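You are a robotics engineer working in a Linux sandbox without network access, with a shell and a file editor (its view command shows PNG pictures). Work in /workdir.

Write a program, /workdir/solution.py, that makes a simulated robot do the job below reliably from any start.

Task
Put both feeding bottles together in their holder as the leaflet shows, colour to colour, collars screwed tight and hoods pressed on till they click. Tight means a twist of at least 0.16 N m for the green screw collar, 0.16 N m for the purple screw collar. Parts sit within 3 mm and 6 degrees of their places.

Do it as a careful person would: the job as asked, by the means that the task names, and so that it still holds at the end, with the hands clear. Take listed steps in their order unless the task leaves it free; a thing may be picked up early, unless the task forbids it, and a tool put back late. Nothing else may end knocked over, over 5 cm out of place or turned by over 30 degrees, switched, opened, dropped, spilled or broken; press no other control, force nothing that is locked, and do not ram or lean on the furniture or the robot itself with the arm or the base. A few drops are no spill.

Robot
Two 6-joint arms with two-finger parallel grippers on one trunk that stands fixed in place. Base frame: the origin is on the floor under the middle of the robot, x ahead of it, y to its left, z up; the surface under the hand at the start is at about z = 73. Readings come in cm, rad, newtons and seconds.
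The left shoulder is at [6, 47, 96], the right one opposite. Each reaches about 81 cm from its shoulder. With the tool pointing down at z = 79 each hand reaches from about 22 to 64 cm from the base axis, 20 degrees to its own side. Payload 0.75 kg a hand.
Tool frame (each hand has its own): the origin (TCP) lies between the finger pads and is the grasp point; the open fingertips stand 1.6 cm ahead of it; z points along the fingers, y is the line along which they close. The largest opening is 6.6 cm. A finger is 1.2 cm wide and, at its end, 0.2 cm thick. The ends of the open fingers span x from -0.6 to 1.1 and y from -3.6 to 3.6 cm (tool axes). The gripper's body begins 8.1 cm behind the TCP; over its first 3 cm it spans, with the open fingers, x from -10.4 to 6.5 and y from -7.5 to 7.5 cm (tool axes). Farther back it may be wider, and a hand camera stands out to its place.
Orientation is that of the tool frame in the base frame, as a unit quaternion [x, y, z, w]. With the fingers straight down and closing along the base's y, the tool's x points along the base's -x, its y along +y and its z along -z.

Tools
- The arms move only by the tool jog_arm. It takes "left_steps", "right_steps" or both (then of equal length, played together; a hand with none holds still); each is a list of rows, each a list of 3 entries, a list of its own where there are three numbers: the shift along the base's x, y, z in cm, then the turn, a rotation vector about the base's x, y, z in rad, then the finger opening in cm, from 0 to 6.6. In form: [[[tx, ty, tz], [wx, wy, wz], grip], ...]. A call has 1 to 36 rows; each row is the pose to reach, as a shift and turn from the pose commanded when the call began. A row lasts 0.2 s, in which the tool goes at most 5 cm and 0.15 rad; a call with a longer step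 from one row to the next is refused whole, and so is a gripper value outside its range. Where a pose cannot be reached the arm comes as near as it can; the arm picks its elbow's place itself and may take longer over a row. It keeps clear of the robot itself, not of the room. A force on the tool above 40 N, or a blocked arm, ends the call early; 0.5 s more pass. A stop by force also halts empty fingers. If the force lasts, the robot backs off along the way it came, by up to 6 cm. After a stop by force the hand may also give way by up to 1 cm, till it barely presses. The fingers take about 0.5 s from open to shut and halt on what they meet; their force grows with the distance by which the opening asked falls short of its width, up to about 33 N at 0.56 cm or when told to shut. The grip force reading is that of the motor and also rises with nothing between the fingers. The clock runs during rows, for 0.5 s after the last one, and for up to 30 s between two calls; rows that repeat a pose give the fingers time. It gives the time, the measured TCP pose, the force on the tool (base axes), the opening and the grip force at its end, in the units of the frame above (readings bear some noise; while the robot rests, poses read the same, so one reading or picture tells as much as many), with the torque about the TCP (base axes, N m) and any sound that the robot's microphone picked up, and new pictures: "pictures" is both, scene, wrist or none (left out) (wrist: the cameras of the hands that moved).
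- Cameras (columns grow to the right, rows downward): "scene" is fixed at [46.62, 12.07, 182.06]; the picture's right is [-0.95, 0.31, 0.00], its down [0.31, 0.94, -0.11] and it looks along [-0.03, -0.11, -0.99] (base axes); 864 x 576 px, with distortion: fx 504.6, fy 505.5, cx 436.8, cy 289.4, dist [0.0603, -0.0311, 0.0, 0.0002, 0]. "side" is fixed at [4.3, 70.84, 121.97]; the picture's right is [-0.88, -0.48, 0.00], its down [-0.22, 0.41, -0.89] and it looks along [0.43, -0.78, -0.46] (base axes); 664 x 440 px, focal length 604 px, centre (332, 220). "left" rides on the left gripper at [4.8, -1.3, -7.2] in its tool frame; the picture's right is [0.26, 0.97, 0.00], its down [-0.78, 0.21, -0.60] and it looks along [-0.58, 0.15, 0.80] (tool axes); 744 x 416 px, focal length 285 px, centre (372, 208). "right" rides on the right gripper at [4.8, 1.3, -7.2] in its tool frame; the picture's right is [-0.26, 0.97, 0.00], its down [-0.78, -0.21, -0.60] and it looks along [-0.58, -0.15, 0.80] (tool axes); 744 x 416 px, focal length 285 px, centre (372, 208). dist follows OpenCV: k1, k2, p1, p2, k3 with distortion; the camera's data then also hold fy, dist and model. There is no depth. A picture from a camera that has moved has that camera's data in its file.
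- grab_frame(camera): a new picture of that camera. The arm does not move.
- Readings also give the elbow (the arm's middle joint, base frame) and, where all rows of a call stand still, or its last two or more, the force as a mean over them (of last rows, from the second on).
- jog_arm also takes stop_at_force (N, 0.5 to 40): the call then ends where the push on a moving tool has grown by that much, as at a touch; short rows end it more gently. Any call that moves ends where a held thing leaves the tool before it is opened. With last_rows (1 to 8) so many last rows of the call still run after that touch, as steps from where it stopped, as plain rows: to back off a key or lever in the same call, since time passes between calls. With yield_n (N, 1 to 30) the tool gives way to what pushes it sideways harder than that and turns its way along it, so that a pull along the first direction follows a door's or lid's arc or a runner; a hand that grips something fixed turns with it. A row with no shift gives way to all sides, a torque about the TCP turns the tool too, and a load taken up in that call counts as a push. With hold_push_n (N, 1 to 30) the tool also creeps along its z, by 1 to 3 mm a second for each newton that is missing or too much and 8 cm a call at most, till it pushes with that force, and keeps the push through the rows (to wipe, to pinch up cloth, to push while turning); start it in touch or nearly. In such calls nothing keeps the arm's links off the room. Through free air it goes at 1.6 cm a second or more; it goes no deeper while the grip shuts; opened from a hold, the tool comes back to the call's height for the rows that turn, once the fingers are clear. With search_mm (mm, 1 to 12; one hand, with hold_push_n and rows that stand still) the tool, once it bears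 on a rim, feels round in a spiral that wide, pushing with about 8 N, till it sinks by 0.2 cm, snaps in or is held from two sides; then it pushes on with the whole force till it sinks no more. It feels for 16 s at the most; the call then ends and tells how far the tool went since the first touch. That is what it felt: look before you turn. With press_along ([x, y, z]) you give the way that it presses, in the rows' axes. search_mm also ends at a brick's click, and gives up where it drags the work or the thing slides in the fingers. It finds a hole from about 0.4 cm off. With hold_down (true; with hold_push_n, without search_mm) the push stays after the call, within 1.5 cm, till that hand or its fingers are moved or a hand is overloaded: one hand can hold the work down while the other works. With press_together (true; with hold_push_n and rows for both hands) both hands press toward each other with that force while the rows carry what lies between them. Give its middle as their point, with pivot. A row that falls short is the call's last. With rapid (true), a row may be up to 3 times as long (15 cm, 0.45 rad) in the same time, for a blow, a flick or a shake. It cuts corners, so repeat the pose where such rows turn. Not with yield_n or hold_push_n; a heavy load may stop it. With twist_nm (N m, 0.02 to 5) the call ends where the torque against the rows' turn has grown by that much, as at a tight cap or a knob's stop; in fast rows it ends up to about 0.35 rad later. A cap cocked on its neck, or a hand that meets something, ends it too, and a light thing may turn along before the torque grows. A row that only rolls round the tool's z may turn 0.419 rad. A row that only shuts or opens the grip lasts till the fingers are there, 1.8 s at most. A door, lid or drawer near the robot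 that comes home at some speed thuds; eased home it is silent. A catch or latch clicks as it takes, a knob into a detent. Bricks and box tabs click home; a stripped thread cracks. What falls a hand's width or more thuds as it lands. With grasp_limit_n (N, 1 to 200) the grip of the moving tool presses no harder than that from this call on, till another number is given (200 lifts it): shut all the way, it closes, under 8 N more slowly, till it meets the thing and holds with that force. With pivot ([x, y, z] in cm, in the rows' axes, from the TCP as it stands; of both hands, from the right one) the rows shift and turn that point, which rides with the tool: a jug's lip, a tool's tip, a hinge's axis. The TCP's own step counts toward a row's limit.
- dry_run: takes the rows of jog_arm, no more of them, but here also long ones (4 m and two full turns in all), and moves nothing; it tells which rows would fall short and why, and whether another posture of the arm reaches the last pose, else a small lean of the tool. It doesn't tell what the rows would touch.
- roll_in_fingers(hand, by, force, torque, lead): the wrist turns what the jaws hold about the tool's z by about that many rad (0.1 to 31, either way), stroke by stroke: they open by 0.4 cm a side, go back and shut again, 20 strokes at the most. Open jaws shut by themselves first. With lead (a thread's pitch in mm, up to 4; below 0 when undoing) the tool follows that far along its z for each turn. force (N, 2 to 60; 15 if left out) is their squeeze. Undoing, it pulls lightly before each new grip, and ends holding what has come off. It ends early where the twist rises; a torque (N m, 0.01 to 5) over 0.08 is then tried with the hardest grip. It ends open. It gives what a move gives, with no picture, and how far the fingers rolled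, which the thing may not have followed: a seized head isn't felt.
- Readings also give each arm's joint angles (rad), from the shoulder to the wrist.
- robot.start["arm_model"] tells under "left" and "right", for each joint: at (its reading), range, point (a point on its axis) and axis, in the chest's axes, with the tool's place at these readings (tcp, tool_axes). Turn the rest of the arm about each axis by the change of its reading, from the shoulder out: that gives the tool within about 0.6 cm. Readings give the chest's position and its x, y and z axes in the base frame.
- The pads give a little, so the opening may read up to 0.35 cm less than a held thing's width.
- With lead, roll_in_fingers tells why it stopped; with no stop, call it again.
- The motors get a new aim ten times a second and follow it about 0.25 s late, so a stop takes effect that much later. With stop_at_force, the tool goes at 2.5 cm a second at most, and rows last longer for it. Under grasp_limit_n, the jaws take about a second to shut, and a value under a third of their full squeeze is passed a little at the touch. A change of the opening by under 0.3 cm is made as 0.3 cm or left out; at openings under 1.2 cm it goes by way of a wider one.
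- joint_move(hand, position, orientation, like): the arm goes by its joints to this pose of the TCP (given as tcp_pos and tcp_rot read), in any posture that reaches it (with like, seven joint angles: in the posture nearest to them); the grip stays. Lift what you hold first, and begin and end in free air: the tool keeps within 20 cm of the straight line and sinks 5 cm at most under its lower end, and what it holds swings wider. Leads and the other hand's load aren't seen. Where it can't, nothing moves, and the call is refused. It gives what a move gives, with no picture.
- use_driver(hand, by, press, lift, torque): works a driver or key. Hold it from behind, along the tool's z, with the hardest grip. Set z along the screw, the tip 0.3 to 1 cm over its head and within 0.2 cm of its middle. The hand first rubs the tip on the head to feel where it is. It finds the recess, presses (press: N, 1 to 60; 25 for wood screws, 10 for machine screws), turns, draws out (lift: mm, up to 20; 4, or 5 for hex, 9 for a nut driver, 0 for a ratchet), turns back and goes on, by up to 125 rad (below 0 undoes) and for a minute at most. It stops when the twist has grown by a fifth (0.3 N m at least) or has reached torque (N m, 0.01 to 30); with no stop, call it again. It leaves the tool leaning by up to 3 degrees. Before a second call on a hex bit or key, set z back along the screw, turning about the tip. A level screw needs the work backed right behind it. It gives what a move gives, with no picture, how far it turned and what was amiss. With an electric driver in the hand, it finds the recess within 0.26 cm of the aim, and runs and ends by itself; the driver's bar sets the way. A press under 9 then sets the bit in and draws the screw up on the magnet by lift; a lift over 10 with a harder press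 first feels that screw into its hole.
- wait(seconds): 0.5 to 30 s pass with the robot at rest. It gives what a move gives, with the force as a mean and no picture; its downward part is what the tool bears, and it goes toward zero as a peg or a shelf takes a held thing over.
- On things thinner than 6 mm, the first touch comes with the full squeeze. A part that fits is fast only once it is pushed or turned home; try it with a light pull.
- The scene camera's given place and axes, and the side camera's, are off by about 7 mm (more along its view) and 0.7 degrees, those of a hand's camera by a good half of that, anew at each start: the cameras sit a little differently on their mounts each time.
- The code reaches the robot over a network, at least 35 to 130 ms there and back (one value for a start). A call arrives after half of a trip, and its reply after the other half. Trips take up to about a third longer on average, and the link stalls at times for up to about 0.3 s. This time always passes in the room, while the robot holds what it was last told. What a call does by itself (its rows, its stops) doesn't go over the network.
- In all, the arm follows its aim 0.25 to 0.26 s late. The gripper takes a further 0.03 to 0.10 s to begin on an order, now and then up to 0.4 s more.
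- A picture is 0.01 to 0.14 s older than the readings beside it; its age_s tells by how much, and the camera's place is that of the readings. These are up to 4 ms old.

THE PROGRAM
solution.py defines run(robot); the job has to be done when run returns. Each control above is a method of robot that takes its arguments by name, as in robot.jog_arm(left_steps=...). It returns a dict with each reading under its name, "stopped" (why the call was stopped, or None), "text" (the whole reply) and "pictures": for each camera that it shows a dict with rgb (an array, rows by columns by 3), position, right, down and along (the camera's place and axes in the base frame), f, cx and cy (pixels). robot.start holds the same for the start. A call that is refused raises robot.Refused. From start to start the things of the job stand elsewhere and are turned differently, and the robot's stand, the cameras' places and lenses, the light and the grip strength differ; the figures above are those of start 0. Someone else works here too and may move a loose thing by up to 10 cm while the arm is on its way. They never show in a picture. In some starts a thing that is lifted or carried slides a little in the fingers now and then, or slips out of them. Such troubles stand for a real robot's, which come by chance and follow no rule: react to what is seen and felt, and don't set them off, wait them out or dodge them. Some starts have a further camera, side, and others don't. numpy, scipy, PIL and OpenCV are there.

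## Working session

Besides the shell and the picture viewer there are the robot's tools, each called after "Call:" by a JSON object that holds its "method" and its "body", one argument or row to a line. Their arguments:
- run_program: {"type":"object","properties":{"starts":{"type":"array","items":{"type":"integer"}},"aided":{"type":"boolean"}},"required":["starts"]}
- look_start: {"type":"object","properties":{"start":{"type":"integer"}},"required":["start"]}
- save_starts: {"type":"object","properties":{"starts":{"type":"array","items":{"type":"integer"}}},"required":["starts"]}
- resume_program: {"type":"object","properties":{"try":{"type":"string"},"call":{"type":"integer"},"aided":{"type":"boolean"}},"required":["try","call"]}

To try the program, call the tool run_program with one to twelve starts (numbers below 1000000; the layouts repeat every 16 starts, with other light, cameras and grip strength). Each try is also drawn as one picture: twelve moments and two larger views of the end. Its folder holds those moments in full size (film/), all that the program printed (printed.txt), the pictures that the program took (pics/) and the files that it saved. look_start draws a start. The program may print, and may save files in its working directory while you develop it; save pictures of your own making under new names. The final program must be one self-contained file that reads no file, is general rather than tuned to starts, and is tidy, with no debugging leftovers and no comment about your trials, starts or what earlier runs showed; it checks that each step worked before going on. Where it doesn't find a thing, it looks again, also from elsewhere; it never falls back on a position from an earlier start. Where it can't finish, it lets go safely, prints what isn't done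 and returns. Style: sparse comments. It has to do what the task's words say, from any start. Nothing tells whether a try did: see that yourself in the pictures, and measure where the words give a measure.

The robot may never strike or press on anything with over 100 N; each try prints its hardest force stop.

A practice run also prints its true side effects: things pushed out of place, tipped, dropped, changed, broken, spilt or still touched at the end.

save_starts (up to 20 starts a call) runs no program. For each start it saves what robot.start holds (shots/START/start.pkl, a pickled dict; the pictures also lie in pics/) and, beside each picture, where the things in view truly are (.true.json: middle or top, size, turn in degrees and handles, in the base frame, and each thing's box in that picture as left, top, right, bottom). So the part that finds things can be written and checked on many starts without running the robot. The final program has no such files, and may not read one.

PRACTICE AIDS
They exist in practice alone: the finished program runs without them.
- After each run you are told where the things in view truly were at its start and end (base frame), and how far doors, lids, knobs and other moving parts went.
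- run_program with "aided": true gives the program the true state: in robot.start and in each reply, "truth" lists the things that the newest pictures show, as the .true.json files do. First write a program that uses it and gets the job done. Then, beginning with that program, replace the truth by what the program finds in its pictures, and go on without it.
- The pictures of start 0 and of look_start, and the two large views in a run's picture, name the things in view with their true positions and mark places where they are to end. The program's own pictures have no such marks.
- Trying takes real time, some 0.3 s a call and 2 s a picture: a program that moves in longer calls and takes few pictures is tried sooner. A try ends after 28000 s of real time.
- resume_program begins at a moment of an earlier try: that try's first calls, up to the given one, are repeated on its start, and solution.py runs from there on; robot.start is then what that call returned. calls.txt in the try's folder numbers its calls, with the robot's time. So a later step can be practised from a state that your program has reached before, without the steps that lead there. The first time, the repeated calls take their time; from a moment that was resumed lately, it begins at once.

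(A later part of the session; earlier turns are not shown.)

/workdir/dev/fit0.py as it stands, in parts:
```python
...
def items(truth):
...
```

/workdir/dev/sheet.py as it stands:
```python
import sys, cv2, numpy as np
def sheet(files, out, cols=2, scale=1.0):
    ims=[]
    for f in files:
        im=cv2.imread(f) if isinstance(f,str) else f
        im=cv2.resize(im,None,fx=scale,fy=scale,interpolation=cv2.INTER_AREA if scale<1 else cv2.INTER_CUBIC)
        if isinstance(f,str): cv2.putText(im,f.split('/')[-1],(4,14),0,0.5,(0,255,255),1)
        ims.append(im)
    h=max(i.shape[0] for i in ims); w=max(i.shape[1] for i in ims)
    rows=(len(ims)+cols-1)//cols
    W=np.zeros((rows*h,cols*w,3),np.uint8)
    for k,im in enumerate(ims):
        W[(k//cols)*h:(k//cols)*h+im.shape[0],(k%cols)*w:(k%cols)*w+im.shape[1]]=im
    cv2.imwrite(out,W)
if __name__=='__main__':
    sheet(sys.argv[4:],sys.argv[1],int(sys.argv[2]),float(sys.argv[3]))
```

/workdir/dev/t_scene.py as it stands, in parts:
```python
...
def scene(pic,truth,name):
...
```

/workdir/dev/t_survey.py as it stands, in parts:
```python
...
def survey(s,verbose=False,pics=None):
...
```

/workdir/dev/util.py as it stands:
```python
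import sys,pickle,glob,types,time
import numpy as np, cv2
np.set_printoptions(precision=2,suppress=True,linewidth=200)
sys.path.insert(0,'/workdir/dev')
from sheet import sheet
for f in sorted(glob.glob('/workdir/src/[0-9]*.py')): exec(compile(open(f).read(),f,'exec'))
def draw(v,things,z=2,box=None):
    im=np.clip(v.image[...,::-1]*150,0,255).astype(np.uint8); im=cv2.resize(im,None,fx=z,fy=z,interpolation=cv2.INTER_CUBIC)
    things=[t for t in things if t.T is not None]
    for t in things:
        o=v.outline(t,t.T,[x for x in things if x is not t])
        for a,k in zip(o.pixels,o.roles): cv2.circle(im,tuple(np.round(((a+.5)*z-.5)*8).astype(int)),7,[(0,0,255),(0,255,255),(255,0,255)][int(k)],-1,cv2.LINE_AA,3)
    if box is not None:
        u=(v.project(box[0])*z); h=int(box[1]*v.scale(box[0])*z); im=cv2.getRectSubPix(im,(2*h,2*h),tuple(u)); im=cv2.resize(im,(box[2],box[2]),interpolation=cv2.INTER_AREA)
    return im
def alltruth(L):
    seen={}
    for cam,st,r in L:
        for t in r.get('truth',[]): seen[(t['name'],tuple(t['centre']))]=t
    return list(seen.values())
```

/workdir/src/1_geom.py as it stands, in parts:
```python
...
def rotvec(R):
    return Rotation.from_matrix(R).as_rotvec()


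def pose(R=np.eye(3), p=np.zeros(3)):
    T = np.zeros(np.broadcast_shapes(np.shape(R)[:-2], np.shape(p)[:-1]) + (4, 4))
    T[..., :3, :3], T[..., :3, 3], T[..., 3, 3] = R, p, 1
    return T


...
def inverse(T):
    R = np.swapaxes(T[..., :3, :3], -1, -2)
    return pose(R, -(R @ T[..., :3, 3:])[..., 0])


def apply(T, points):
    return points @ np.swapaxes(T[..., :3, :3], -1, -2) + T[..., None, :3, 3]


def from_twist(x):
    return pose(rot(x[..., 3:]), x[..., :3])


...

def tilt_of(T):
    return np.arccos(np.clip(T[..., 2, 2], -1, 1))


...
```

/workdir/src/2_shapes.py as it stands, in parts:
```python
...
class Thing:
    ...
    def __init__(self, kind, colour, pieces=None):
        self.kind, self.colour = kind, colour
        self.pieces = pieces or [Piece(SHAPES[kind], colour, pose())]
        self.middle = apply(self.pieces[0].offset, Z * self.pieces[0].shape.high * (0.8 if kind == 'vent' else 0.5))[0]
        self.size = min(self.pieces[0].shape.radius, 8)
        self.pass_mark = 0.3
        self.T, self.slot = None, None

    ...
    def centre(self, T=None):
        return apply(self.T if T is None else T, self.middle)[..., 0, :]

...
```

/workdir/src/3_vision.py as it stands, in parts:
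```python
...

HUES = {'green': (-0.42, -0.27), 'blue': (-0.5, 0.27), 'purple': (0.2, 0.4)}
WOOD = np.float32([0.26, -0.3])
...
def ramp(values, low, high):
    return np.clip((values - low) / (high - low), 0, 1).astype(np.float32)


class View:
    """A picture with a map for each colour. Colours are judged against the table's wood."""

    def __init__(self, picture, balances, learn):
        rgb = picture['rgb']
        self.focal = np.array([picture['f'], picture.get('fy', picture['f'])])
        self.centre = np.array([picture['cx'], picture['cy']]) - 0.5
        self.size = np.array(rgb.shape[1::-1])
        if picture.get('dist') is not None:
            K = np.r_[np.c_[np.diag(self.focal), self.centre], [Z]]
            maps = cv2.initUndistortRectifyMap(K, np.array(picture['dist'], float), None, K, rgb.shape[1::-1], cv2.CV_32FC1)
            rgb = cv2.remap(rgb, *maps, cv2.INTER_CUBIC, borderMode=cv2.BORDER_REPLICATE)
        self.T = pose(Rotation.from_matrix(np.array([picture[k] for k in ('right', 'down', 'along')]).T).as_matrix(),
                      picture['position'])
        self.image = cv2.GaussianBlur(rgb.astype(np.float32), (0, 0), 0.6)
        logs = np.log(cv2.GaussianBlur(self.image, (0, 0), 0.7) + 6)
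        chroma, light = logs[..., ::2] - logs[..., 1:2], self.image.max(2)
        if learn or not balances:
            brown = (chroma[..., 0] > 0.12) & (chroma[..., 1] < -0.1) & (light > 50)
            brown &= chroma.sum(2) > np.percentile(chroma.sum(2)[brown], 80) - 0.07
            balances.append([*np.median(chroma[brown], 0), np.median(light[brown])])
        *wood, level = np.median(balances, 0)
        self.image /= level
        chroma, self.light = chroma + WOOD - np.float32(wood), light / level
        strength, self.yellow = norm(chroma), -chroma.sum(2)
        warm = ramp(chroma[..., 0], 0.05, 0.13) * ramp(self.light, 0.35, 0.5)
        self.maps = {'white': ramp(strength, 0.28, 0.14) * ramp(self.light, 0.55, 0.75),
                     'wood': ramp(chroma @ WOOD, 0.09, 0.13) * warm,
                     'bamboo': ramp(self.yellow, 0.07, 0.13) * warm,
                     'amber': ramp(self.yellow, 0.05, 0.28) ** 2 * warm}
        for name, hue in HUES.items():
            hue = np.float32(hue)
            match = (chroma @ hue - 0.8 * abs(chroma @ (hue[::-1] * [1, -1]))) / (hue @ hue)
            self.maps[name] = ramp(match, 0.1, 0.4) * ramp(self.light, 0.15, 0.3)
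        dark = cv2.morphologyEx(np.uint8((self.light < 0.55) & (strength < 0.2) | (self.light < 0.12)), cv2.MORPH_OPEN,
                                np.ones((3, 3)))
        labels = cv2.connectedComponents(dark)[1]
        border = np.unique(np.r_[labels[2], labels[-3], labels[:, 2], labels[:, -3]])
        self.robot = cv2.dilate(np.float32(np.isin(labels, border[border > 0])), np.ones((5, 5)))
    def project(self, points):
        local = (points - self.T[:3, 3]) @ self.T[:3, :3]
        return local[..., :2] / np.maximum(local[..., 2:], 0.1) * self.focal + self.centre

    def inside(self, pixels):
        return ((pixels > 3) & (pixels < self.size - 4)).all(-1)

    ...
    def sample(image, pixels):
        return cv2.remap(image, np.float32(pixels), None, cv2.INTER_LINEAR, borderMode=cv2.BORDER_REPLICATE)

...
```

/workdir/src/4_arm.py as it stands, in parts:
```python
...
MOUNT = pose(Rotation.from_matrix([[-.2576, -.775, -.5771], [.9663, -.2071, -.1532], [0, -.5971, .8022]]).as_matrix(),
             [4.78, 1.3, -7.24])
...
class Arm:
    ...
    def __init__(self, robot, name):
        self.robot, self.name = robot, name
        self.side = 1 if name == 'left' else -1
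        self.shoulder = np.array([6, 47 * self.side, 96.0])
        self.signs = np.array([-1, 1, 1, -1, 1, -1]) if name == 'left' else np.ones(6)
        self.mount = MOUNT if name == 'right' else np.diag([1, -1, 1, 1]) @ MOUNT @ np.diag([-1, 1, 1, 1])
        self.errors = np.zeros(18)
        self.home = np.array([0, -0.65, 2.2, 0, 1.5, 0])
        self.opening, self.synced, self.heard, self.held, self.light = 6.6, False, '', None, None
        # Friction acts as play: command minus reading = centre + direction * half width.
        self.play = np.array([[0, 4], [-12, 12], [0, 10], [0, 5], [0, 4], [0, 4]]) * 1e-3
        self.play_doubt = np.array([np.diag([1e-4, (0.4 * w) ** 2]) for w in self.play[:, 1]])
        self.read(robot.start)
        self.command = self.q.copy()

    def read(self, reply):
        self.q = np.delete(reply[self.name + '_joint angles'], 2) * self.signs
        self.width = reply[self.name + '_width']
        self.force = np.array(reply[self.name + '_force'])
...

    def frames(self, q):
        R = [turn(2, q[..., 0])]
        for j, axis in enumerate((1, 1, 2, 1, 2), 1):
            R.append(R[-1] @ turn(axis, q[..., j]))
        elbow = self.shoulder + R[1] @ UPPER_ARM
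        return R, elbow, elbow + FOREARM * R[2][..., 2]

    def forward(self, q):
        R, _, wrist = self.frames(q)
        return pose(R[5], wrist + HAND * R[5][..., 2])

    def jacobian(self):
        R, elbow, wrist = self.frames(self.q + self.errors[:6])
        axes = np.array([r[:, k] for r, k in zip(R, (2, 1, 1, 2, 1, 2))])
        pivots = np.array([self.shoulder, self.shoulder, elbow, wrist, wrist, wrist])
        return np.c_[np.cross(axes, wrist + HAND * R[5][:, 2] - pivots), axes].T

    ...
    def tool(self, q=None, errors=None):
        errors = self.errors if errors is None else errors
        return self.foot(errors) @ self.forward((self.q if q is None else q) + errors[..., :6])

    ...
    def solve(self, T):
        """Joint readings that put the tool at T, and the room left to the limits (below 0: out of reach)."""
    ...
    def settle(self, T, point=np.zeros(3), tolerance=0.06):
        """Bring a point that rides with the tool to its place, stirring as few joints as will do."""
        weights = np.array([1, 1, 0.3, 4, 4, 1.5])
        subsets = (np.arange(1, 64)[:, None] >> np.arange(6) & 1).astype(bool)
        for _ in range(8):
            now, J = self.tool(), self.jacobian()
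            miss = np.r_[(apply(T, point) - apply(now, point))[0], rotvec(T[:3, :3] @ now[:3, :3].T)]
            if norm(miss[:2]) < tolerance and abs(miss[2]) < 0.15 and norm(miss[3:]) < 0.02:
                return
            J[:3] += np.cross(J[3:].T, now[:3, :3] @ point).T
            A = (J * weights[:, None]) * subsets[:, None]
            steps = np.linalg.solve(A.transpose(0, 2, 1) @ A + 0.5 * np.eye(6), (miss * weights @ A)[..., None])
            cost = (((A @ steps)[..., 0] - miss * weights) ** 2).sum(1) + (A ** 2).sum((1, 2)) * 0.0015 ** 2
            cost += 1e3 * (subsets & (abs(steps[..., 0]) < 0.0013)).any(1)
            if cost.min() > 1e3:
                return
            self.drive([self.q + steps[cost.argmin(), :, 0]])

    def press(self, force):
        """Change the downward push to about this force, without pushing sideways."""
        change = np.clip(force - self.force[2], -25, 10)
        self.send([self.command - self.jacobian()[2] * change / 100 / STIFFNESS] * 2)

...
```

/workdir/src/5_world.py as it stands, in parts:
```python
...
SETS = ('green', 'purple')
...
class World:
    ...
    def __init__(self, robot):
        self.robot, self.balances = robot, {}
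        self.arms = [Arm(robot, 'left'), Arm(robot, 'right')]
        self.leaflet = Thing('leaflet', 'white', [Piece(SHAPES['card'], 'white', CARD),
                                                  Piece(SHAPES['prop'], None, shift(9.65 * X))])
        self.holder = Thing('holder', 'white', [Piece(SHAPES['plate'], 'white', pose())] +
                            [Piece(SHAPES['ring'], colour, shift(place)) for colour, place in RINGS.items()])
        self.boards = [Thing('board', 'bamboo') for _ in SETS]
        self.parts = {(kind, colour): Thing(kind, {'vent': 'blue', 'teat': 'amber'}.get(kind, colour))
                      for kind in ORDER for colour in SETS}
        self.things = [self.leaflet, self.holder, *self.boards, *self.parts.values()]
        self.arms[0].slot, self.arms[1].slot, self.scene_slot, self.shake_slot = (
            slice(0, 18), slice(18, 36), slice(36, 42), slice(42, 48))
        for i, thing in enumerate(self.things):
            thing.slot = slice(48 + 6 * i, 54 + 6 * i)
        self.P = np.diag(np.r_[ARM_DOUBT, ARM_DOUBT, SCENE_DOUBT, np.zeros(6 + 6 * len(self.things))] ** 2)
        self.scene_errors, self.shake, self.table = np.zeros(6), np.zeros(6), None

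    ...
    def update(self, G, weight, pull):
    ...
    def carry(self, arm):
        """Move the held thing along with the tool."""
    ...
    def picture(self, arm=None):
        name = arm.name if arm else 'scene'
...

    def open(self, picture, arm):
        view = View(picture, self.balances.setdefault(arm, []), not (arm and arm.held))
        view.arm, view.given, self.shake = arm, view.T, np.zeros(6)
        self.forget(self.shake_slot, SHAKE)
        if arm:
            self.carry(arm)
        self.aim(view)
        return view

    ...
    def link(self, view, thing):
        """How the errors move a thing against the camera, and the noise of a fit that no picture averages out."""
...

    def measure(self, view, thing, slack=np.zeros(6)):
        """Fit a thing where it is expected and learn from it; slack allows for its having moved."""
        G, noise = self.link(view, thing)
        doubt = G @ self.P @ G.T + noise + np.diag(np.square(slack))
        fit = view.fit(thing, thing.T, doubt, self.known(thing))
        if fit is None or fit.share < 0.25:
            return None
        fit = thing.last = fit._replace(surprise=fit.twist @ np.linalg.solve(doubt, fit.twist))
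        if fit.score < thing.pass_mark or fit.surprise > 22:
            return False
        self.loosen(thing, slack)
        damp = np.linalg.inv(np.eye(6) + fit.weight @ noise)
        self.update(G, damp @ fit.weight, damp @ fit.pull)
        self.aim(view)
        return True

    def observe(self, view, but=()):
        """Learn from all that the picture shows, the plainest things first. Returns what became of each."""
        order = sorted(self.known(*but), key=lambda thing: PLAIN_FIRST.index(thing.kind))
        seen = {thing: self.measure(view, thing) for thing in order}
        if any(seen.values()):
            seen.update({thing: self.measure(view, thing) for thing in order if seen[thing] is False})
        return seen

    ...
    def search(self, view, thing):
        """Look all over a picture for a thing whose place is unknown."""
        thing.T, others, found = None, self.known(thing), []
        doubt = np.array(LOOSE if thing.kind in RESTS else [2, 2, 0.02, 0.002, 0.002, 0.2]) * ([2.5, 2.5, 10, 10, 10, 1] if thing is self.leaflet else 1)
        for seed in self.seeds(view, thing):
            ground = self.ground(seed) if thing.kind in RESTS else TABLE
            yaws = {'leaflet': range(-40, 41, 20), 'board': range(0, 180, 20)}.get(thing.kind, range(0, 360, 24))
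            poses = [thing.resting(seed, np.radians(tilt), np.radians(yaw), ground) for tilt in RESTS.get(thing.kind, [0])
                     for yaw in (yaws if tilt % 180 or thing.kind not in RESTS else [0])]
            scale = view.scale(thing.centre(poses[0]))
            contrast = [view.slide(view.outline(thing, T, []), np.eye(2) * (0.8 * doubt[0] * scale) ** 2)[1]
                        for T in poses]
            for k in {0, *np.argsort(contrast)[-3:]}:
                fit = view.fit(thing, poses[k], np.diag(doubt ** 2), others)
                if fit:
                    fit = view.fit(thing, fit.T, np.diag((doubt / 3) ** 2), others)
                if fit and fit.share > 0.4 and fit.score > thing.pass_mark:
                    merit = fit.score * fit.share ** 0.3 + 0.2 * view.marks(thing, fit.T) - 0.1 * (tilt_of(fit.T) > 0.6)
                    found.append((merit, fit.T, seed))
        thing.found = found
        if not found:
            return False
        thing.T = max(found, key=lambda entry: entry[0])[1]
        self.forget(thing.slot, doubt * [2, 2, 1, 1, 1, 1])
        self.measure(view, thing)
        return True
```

```bash
cd /workdir && python3 - <<'EOF'
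p='src/4_arm.py'; s=open(p).read()
a=s.index("MOUNT = "); b=s.index("ARM_DOUBT")
s=s[:a]+s[b:]
s=s.replace('''        self.mount = MOUNT if name == 'right' else np.diag([1, -1, 1, 1]) @ MOUNT @ np.diag([-1, 1, 1, 1])
''','')
s=s.replace('''        self.command = self.q.copy()

    def read(self, reply):
        self.q = np.delete(reply[self.name + '_joint angles'], 2) * self.signs
''','''        self.command, self.anchor = self.q, self.q
        self.mount = inverse(self.forward(self.q)) @ camera_pose(robot.start['pictures'][name])

    def read(self, reply):
        self.q = np.delete(reply[self.name + '_joint angles'], 2) * self.signs
        self.refine(pose(Rotation.from_quat(reply[self.name + '_tcp_rot']).as_matrix(), reply[self.name + '_tcp_pos']), 1e-3)
''')
s=s.replace('''    def frames(self, q):''','''    def refine(self, T, angle_noise):
        """Poses are read more finely than joint angles."""
        noise = np.repeat([0.01, angle_noise], 3)
        J, miss = self.jacobian(self.q) / noise[:, None], difference(T, self.forward(self.q)) / noise
        self.q = self.q + np.linalg.solve(J.T @ J + np.eye(6) / 0.001 ** 2, J.T @ miss)

    def frames(self, q):''')
s=s.replace('''    def jacobian(self):
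        R, elbow, wrist = self.frames(self.q + self.errors[:6])''','''    def jacobian(self, q):
        R, elbow, wrist = self.frames(q)''')
s=s.replace("self.tool(), self.jacobian()","self.tool(), self.jacobian(self.q + self.errors[:6])").replace("self.jacobian()[2]","self.jacobian(self.q + self.errors[:6])[2]")
open(p,'w').write(s)
p='src/1_geom.py'; s=open(p).read()
s=s.replace('''def tilt_of(T):''','''def difference(A, B):
    return np.concatenate([A[..., :3, 3] - B[..., :3, 3], rotvec((A @ inverse(B))[..., :3, :3])], -1)


def tilt_of(T):''')
open(p,'w').write(s)
p='src/3_vision.py'; s=open(p).read()
s=s.replace('''        self.T = pose(Rotation.from_matrix(np.array([picture[k] for k in ('right', 'down', 'along')]).T).as_matrix(),
                      picture['position'])
''','''        self.T = camera_pose(picture)
''')
s=s.replace('''class View:''','''def camera_pose(picture):
    axes = np.array([picture[name] for name in ('right', 'down', 'along')]).T
    return pose(Rotation.from_matrix(axes).as_matrix(), picture['position'])


class View:''')
open(p,'w').write(s)
p='src/5_world.py'; s=open(p).read()
s=s.replace('''        if arm:
            self.carry(arm)
''','''        if arm:
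            arm.refine(view.given @ inverse(arm.mount), 2e-4)
            self.carry(arm)
''')
open(p,'w').write(s)
EOF
cat > /tmp/m7.py <<'EOF'
exec(open('/workdir/dev/t_scene.py').read().split("if __name__")[0])
s=17
L=pickle.load(open(f'/workdir/runs/017_start{s}/log.pkl','rb')); tr=alltruth(L)
w,v=scene(L[0][2]['pictures']['scene'],tr,s); print(w.scene_errors, np.sqrt(np.diag(w.P))[36:42]*[1,1,1,57,57,57])
cam,st,r=L[1]; arm=w.arms[0]; arm.q=st[0]; v=w.open(r['pictures'][cam],arm)
t=w.boards[0]
for k in range(3):
    G,N=w.link(v,t); print('doubt',np.sqrt(np.diag(G@w.P@G.T))*[1,1,1,57,57,57], 'N',np.sqrt(np.diag(N))*[1,1,1,57,57,57])
    print(w.measure(v,t),t.last.twist*[1,1,1,57,57,57],t.last.score, np.linalg.eigvalsh(t.last.weight))
print(w.arms[0].mount)
EOF
python3 /tmp/m7.py
```

```text
17 3s lea 0.68 hol 0.67 boa 0.76/0.75 boa 0.72 bot 0.51/0.23 bot 0.86 ven 0.84/0.79 ven 0.77/0.29 tea 0.67/0.42 tea 0.44/0.15 col 0.68/0.20 col 0.78/0.14 hoo 1.11 hoo 1.18
[-0.01  0.05  0.55 -0.    0.   -0.  ] [0.57 0.56 0.5  0.27 0.31 0.63]
doubt [26.75 49.33  2.41  2.32  2.47  2.78] N [0.07 0.34 0.19 0.62 0.62 0.62]
None [ 0.1   0.03 -0.31  0.08  0.29  0.05] 0.8638009711752809 [    2.95   241.01   295.36   806.77  1947.07 21156.99]
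doubt [26.75 49.33  2.41  2.32  2.47  2.78] N [0.07 0.34 0.19 0.62 0.62 0.62]
None [ 0.1   0.03 -0.31  0.08  0.29  0.05] 0.8638009711752809 [    2.95   241.01   295.36   806.77  1947.07 21156.99]
doubt [26.75 49.33  2.41  2.32  2.47  2.78] N [0.07 0.34 0.19 0.62 0.62 0.62]
None [ 0.1   0.03 -0.31  0.08  0.29  0.05] 0.8638009711752809 [    2.95   241.01   295.36   806.77  1947.07 21156.99]
[[ 0.26 -0.78 -0.58  4.79]
 [ 0.97  0.21  0.15 -1.3 ]
 [ 0.   -0.6   0.8  -7.3 ]
 [ 0.    0.    0.    1.  ]]
```

```bash
cd /workdir && sed -i 's|    return points @ np.swapaxes(T\[..., :3, :3\], -1, -2) + T\[..., None, :3, 3\]|    return np.atleast_2d(points) @ np.swapaxes(T[..., :3, :3], -1, -2) + T[..., None, :3, 3]|' src/1_geom.py && python3 dev/t_survey.py -v 16 17
```

```text
16 4s lea 0.77/0.56 hol 0.49 boa 0.63/0.51 boa 0.54 bot 0.46/0.26 bot 0.60 ven 0.77/0.70 ven 0.74 tea 0.76/0.72 tea 0.55/0.15 col 0.79/0.15 col 0.58/0.17 hoo 0.73 hoo 1.11
l boa92/2 lea37/1 bot64/1 ven89/1 col71/0 hoo31/1 tea69/0 [-0.  0.  0.]
l boa90/2 bot55/1 ven72/1 col69/1 hoo46/1 tea65/0 [-0.02  0.01 -0.03]
l hol79/3 boa90/1 boa66/1 bot61/1 bot58/0 ven80/0 col!27/0 col88/0 hoo!26/0 hoo87/0 tea69/0 tea65/1 [0.04 0.02 0.01]
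l hol82/2 boa94/0 bot79/1 ven47/1 col75/1 hoo33/1 tea54/1 [ 0.01 -0.11 -0.04]
l hol73/1 boa91/1 boa77/1 lea32/1 bot71/1 ven68/1 col81/1 hoo72/2 tea64/0 tea49/0 [-0.02 -0.01 -0.01]
l hol71/1 boa71/2 bot71/1 col86/1 tea40/1 [-0.03 -0.    0.01]
l boa92/0 lea64/1 bot69/1 ven90/0 col75/1 hoo70/0 tea65/0 tea48/1 [-0.02  0.01  0.06]
r hol72/2 boa90/3 lea69/1 bot63/3 col79/1 hoo93/3 tea56/0 [-0.01  0.01 -0.  ]
r boa89/2 bot54/0 col85/0 hoo86/1 tea54/2 [-0.01  0.   -0.04]
r hol85/1 boa92/1 boa96/1 bot66/1 bot64/1 ven68/1 col79/1 hoo76/1 hoo61/1 tea51/0 tea62/1 [-0.06 -0.    0.05]
r hol82/0 boa38/0 boa92/0 bot72/1 ven65/0 col73/1 hoo93/1 hoo77/1 tea60/0 [-0.08  0.02  0.04]
r hol61/0 boa68/0 lea46/3 bot72/1 ven68/2 col74/0 hoo67/0 tea!21/0 tea67/1 [ 0.01 -0.01 -0.02]
r hol78/1 boa72/0 boa92/3 lea85/1 bot71/0 bot66/1 ven86/0 col66/0 tea37/0 tea63/3 [ 0.08 -0.02  0.05]
r hol75/1 boa91/0 bot70/0 ven78/0 col80/0 hoo67/0 tea90/0 [-0.08 -0.06 -0.02]
  3s err mm: hol(-0,0,-1|0) bot(0,1,1|0) bot(0,-1,0|0) ven(0,-0,-0|1) ven(-0,1,0|1) tea(0,0,-1|1) tea(-0,-1,-2|1) col(-0,0,0|1) col(-0,-1,-1|0) hoo(0,1,-0|4) hoo(-0,-1,-1|-1)
   left [-0.2   0.03  0.11  0.1  -0.07 -2.96] [-0.08 -0.09 -0.43] sd [0.05 0.09 0.11]
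   right [-0.45 -0.07 -0.28  0.9   1.79  0.19] [-0.51  0.14 -0.36] sd [0.05 0.07 0.09]
17 4s lea 0.68 hol 0.69 boa 0.71/0.70 boa 0.67/0.31 bot 0.51/0.23 bot 0.85 ven 0.85/0.79 ven 0.79/0.46 tea 0.73/0.41 tea 0.43/0.13 col 0.48/0.26 col 0.79/0.22 hoo 1.08 hoo 1.18
l boa85/5 lea53/3 bot63/5 ven89/1 col77/4 hoo66/2 tea74/2 [ 0.02 -0.   -0.  ]
l boa40/2 bot!50/35 ven!20/6 hoo!8/2 tea!14/6 [-0.   -0.02 -0.01]
l hol90/8 boa78/10 boa69/2 bot51/6 bot70/1 col80/1 col73/0 hoo75/0 hoo93/0 tea65/1 tea!19/0 [0.06 0.11 0.05]
l hol82/2 boa93/12 bot53/4 col82/1 hoo61/0 tea71/1 [0.1  0.19 0.13]
l boa74/10 lea!10/2 bot65/4 bot42/0 ven65/1 hoo79/1 [ 0.11  0.04 -0.02]
l hol80/1 boa75/1 lea83/1 bot76/4 ven75/1 hoo88/1 [-0.03  0.03  0.04]
l boa87/2 lea43/3 bot68/1 bot75/0 ven74/0 col79/0 tea56/1 [ 0.04 -0.06 -0.03]
r hol68/3 boa90/1 lea59/1 bot67/0 hoo79/0 [ 0.01 -0.01  0.  ]
r boa95/2 bot70/0 ven65/0 col54/2 hoo61/1 [-0.01 -0.02 -0.02]
r hol80/1 boa84/1 boa93/1 bot62/0 bot73/0 ven!15/0 col60/0 col62/1 hoo96/1 hoo!24/0 tea46/0 [-0.03 -0.01  0.04]
r boa73/2 boa94/0 col!24/0 col60/0 hoo36/0 tea42/1 [ 0.01  0.02 -0.01]
r hol73/1 boa88/2 lea33/2 bot45/0 ven79/1 hoo83/2 tea50/0 [0.02 0.   0.02]
r hol70/0 boa58/0 boa94/0 lea85/1 bot68/0 hoo46/0 tea67/0 [ 0.01 -0.    0.04]
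r hol75/1 boa86/0 lea54/1 bot67/0 ven75/0 col74/1 hoo75/0 tea39/1 [-0.06  0.01 -0.03]
  3s err mm: hol(-1,-0,-0|0) bot(-0,-0,1|0) bot(-1,-1,1|-1) ven(-2,-2,0|1) ven(-0,1,0|1) tea(-0,0,-1|1) tea(9,2,-7|-18) col(-1,0,-1|-1) col(-2,-0,-0|0) hoo(-1,1,1|1) hoo(-2,-1,0|1)
   left [ 0.66  0.1   0.23 -0.28 -0.13  0.79] [ 0.88  0.06 -0.33] sd [0.05 0.1  0.12]
   right [ 0.3  -0.14 -0.22  0.55 -2.2   2.06] [-0.19 -0.2   0.08] sd [0.05 0.09 0.11]
```

```bash
cd /workdir && python3 - <<'EOF'
p='src/5_world.py'; s=open(p).read()
s=s.replace("def measure(self, view, thing, slack=np.zeros(6)):","def measure(self, view, thing, mark, slack=np.zeros(6)):")
s=s.replace("if fit.score < thing.pass_mark or","if fit.score < mark or")
s=s.replace('''        seen = {thing: self.measure(view, thing) for thing in order}
        if any(seen.values()):
            seen.update({thing: self.measure(view, thing) for thing in order if seen[thing] is False})
''','''        seen = dict.fromkeys(order, False)
        for mark in (0.65, 0.5, 0.33):
            if mark > 0.4 or any(seen.values()):
                seen.update({thing: self.measure(view, thing, mark) for thing in order if seen[thing] is False})
''')
s=s.replace("fit.score > thing.pass_mark","fit.score > 0.3").replace("self.measure(view, thing)\n        return True","self.measure(view, thing, 0.3)\n        return True")
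open(p,'w').write(s)
p='src/2_shapes.py'; s=open(p).read()
s=s.replace("        self.pass_mark = 0.3\n","")
open(p,'w').write(s)
EOF
cat > /tmp/m8.py <<'EOF'
exec(open('/workdir/dev/t_survey.py').read().split("if __name__=='__main__':\n    v=")[0])
ims=[]
for s,key,ks in ((17,('teat',None),range(8,17)),(16,('hood','green'),range(1,8))):
    w,L=survey(s)
    t=w.parts[key] if key[1] else min((w.parts['teat',c] for c in SETS),key=lambda t:t.T[1,3])
    row=[]
    for k in ks:
        cam,st,r=L[k]
        if st[1]<6: continue
        arm=w.arms[cam=='right']; arm.q=st[0]; v=w.open(r['pictures'][cam],arm)
        if v.inside(v.project(t.centre())): row.append((draw(v,[],3,(t.centre(),4,220)),draw(v,w.things,3,(t.centre(),4,220))))
    row=(row+[row[0]]*7)[:7]; ims+=[a for a,b in row]+[b for a,b in row]
sheet(ims,'/tmp/a.png',7,1)
EOF
python3 /tmp/m8.py
```

```text
17 4s lea 0.68 hol 0.69 boa 0.71/0.70 boa 0.67/0.31 bot 0.51/0.23 bot 0.85 ven 0.85/0.79 ven 0.79/0.46 tea 0.73/0.41 tea 0.43/0.13 col 0.48/0.26 col 0.79/0.22 hoo 1.08 hoo 1.18
  3s err mm: hol(-1,-0,-0|0) bot(0,0,0|0) bot(-1,-1,1|-1) ven(-2,-1,0|2) ven(-0,1,0|1) tea(0,0,-1|0) tea(9,2,-6|-17) col(-1,0,-1|-1) col(-2,-0,-0|0) hoo(-1,1,1|1) hoo(-2,-1,0|1)
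16 4s lea 0.77/0.56 hol 0.49 boa 0.63/0.51 boa 0.54 bot 0.46/0.26 bot 0.60 ven 0.77/0.70 ven 0.74 tea 0.76/0.72 tea 0.55/0.15 col 0.79/0.15 col 0.58/0.17 hoo 0.73 hoo 1.11
  3s err mm: hol(0,0,-1|0) bot(0,1,1|0) bot(0,-1,0|0) ven(0,-0,-0|1) ven(-1,1,0|1) tea(1,0,-1|1) tea(-0,-1,-1|1) col(-0,0,0|2) col(-0,-1,-1|0) hoo(0,1,0|3) hoo(-0,-1,-1|-1)
```

View /tmp/a.png

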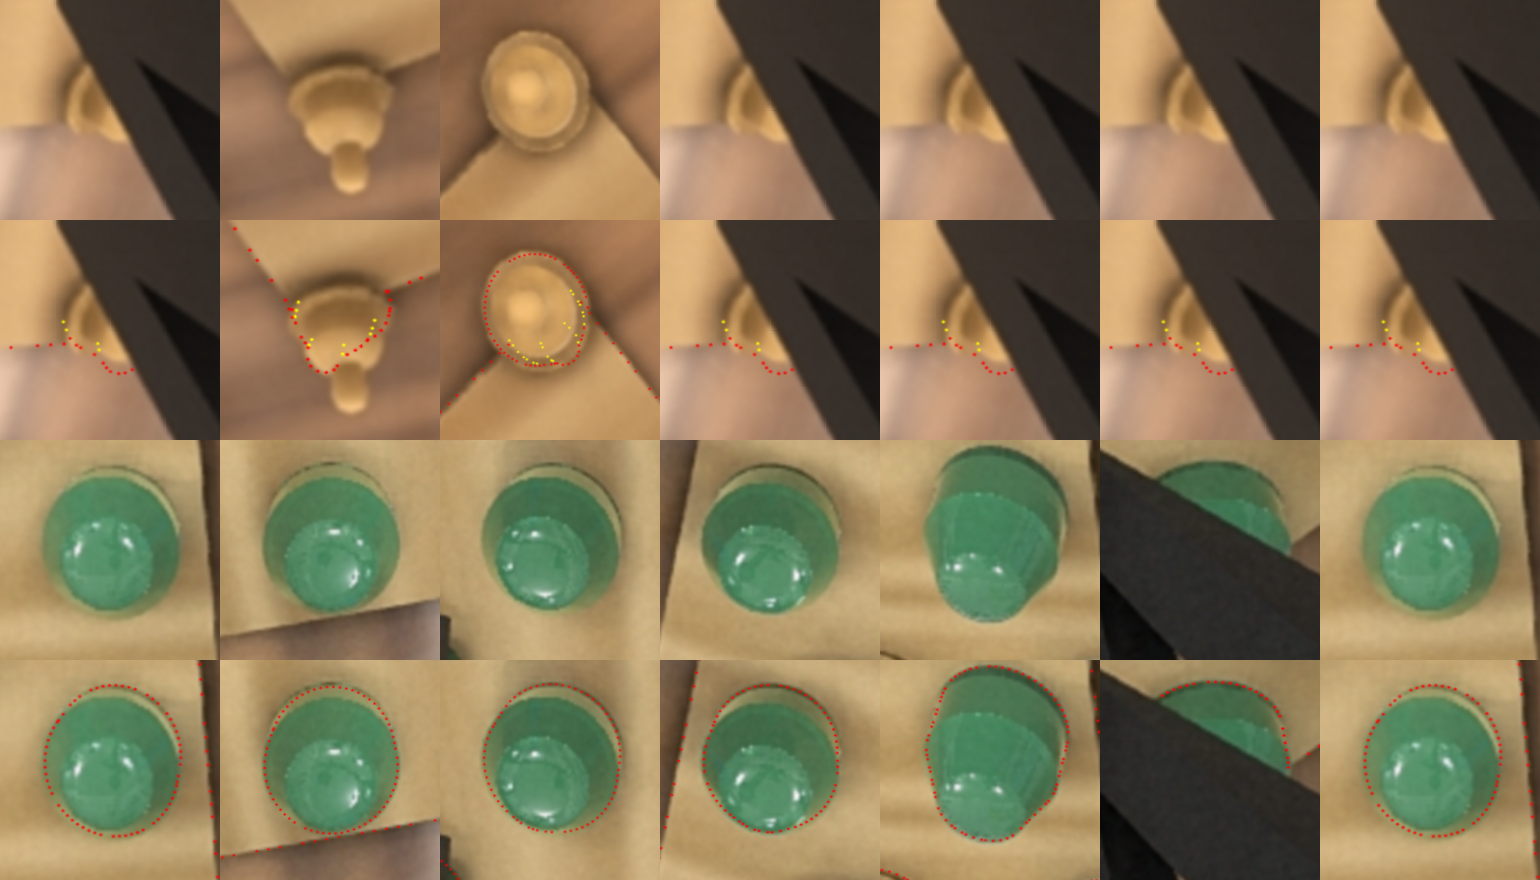

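```bash
cd /workdir && python3 - <<'EOF'
p='src/3_vision.py'; s=open(p).read()
s=s.replace("HUES = {'green': (-0.42, -0.27), 'blue'","HUES = {'blue'")
s=s.replace('''        for name, hue in HUES.items():''','''        self.maps['green'] = (ramp(chroma @ np.float32([-1, -0.45]), 0.07, 0.24) * ramp(chroma[..., 1], 0.05, -0.05)
                              * ramp(self.light, 0.15, 0.3))
        for name, hue in HUES.items():''')
open(p,'w').write(s)
EOF
cat > /tmp/m9.py <<'EOF'
exec(open('/workdir/dev/t_survey.py').read().split("if __name__=='__main__':\n    v=")[0])
out=[]
for s in map(int,sys.argv[2:]):
    w,L=survey(s)
    for cam,st,r in L[1:]:
        arm=w.arms[cam=='right']
        out.append((s,cam,st[1],arm.mount@from_twist(arm.errors[12:]),r['pictures'][cam],arm.errors,arm.mount))
pickle.dump(out,open(sys.argv[1],'wb'))
EOF
python3 /tmp/m9.py /tmp/f1.pkl 16 17 18 19 | grep err & python3 /tmp/m9.py /tmp/f2.pkl 20 21 22 23 | grep err; wait
cat > /tmp/m10.py <<'EOF'
exec(open('/workdir/dev/util.py').read())
D=pickle.load(open('/tmp/f1.pkl','rb'))+pickle.load(open('/tmp/f2.pkl','rb')); ims=[]; done=set()
for s,cam,wd,M,pic,e,m0 in D:
    if (s,cam) in done or wd<6: continue
    done.add((s,cam)); v=View(pic,[],True); v.T=M
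    for sg in (1,-1):
        x,z=np.meshgrid(np.arange(-1.2,2,.02),np.arange(2.4,-.8,-.02)); P=np.dstack([x,np.full_like(x,sg*wd/2),z])
        im=np.clip(v.sample(v.image,v.project(P))[...,::-1]**.5*190,0,255).astype(np.uint8)
        for a,b in ((-.15,1.6),(.85,1.6)): cv2.drawMarker(im,(int((a+1.2)/.02),int((2.4-b)/.02)),(0,0,255),0,10)
        ims.append(im)
    print(s,cam,e[12:15],np.degrees(e[15:]))
sheet(ims,'/tmp/a.png',8,1.1)
EOF
python3 /tmp/m10.py
```

```text
  3s err mm: hol(-0,0,-1|0) bot(0,1,1|0) bot(0,-1,-0|0) ven(0,-0,-1|1) ven(-1,1,1|1) tea(0,0,-1|1) tea(-0,-1,-1|1) col(-0,0,0|0) col(-0,-1,-1|1) hoo(1,0,1|7) hoo(-0,-1,-1|-1)
  3s err mm: hol(-1,0,-0|0) bot(0,0,0|0) bot(-1,-1,1|-1) ven(-2,-1,0|2) ven(-0,0,0|1) tea(-0,0,-1|0) tea(11,1,-4|-18) col(-1,0,-1|-1) col(-2,-0,-0|0) hoo(-1,0,1|0) hoo(-2,-1,0|2)
  3s err mm: hol(-0,0,-0|0) bot(0,1,0|0) bot(-0,-1,0|1) ven(0,0,-0|0) ven(0,0,-0|0) tea(-0,0,-1|1) tea(-1,-0,0|1) col(0,1,0|1) col(1,-1,-4|163) hoo(-0,0,0|0) hoo(-0,-0,-0|-2)
  3s err mm: hol(0,0,-0|0) bot(0,0,0|0) bot(0,-1,0|0) ven(-1,1,-0|1) ven(-0,-1,0|0) tea(0,-0,1|2) tea(-0,1,-0|2) col(1,1,0|1) col(-0,-0,0|1) hoo(-1,1,0|2) hoo(-0,-1,-1|-2)
  4s err mm: hol(-0,-0,-0|0) bot(1,1,0|1) bot(-1,0,1|-1) ven(0,-1,-0|1) ven(-0,1,0|2) tea(-0,0,0|1) tea(-0,0,-2|2) col(0,1,0|0) col(0,-1,-1|1) hoo(-0,0,-1|2) hoo(-0,-1,-1|2)
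  3s err mm: hol(0,-0,-0|0) bot(0,1,1|1) bot(0,-1,0|0) ven(-1,-1,-2|1) ven(0,1,-0|1) tea(-0,-1,-1|0) tea(-0,1,-1|0) col(-0,1,-0|1) col(-0,-1,0|0) hoo(0,1,-1|-1) hoo(1,-1,0|0)
  3s err mm: hol(-0,-0,-0|0) bot(0,1,0|1) bot(0,-1,1|0) ven(-0,-1,-0|1) ven(0,1,-0|1) tea(-0,1,-1|1) tea(0,-1,0|2) col(-0,1,0|0) col(0,-0,0|0) hoo(0,1,0|1) hoo(-0,-1,-0|2)
  3s err mm: hol(0,0,-0|0) bot(0,0,0|0) bot(1,-2,0|2) ven(0,1,-0|1) ven(0,-0,-0|0) tea(-0,0,-1|1) tea(1,1,-3|6) col(-0,0,0|1) col(-0,-1,-0|1) hoo(-1,0,0|1) hoo(-0,-1,-0|2)
16 left [-0.08 -0.11 -0.4 ] [ 0.2  -0.12 -0.14]
16 right [-0.49  0.15 -0.37] [0.1  0.24 0.34]
17 left [ 0.88  0.03 -0.21] [ 0.06  0.27 -0.07]
17 right [-0.2  -0.21  0.11] [ 0.17 -0.17  0.01]
18 left [-0.36  0.27 -0.22] [-0.13 -0.37 -0.15]
18 right [-0.36 -0.1  -0.33] [ 0.12 -0.18 -0.02]
19 left [-0.03  0.07  0.12] [-0.25  0.24  0.23]
19 right [-0.41 -0.03 -0.63] [-0.23 -0.1   0.  ]
20 left [ 0.3  -0.24  0.11] [-0.12  0.25  0.07]
20 right [-0.22  0.02  0.35] [-0.04 -0.35 -0.26]
21 left [ 0.13 -0.27  0.79] [-0.17  0.16  0.03]
21 right [ 0.09 -0.27 -0.22] [0.   0.2  0.15]
22 left [-0.02  0.14  0.08] [-0.18 -0.33 -0.29]
22 right [ 0.15  0.27 -0.43] [ 0.2  -0.05 -0.19]
23 left [-0.08  0.22 -0.31] [-0.03 -0.25 -0.2 ]
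23 right [-0.33  0.03  0.35] [-0.03  0.04  0.1 ]
```

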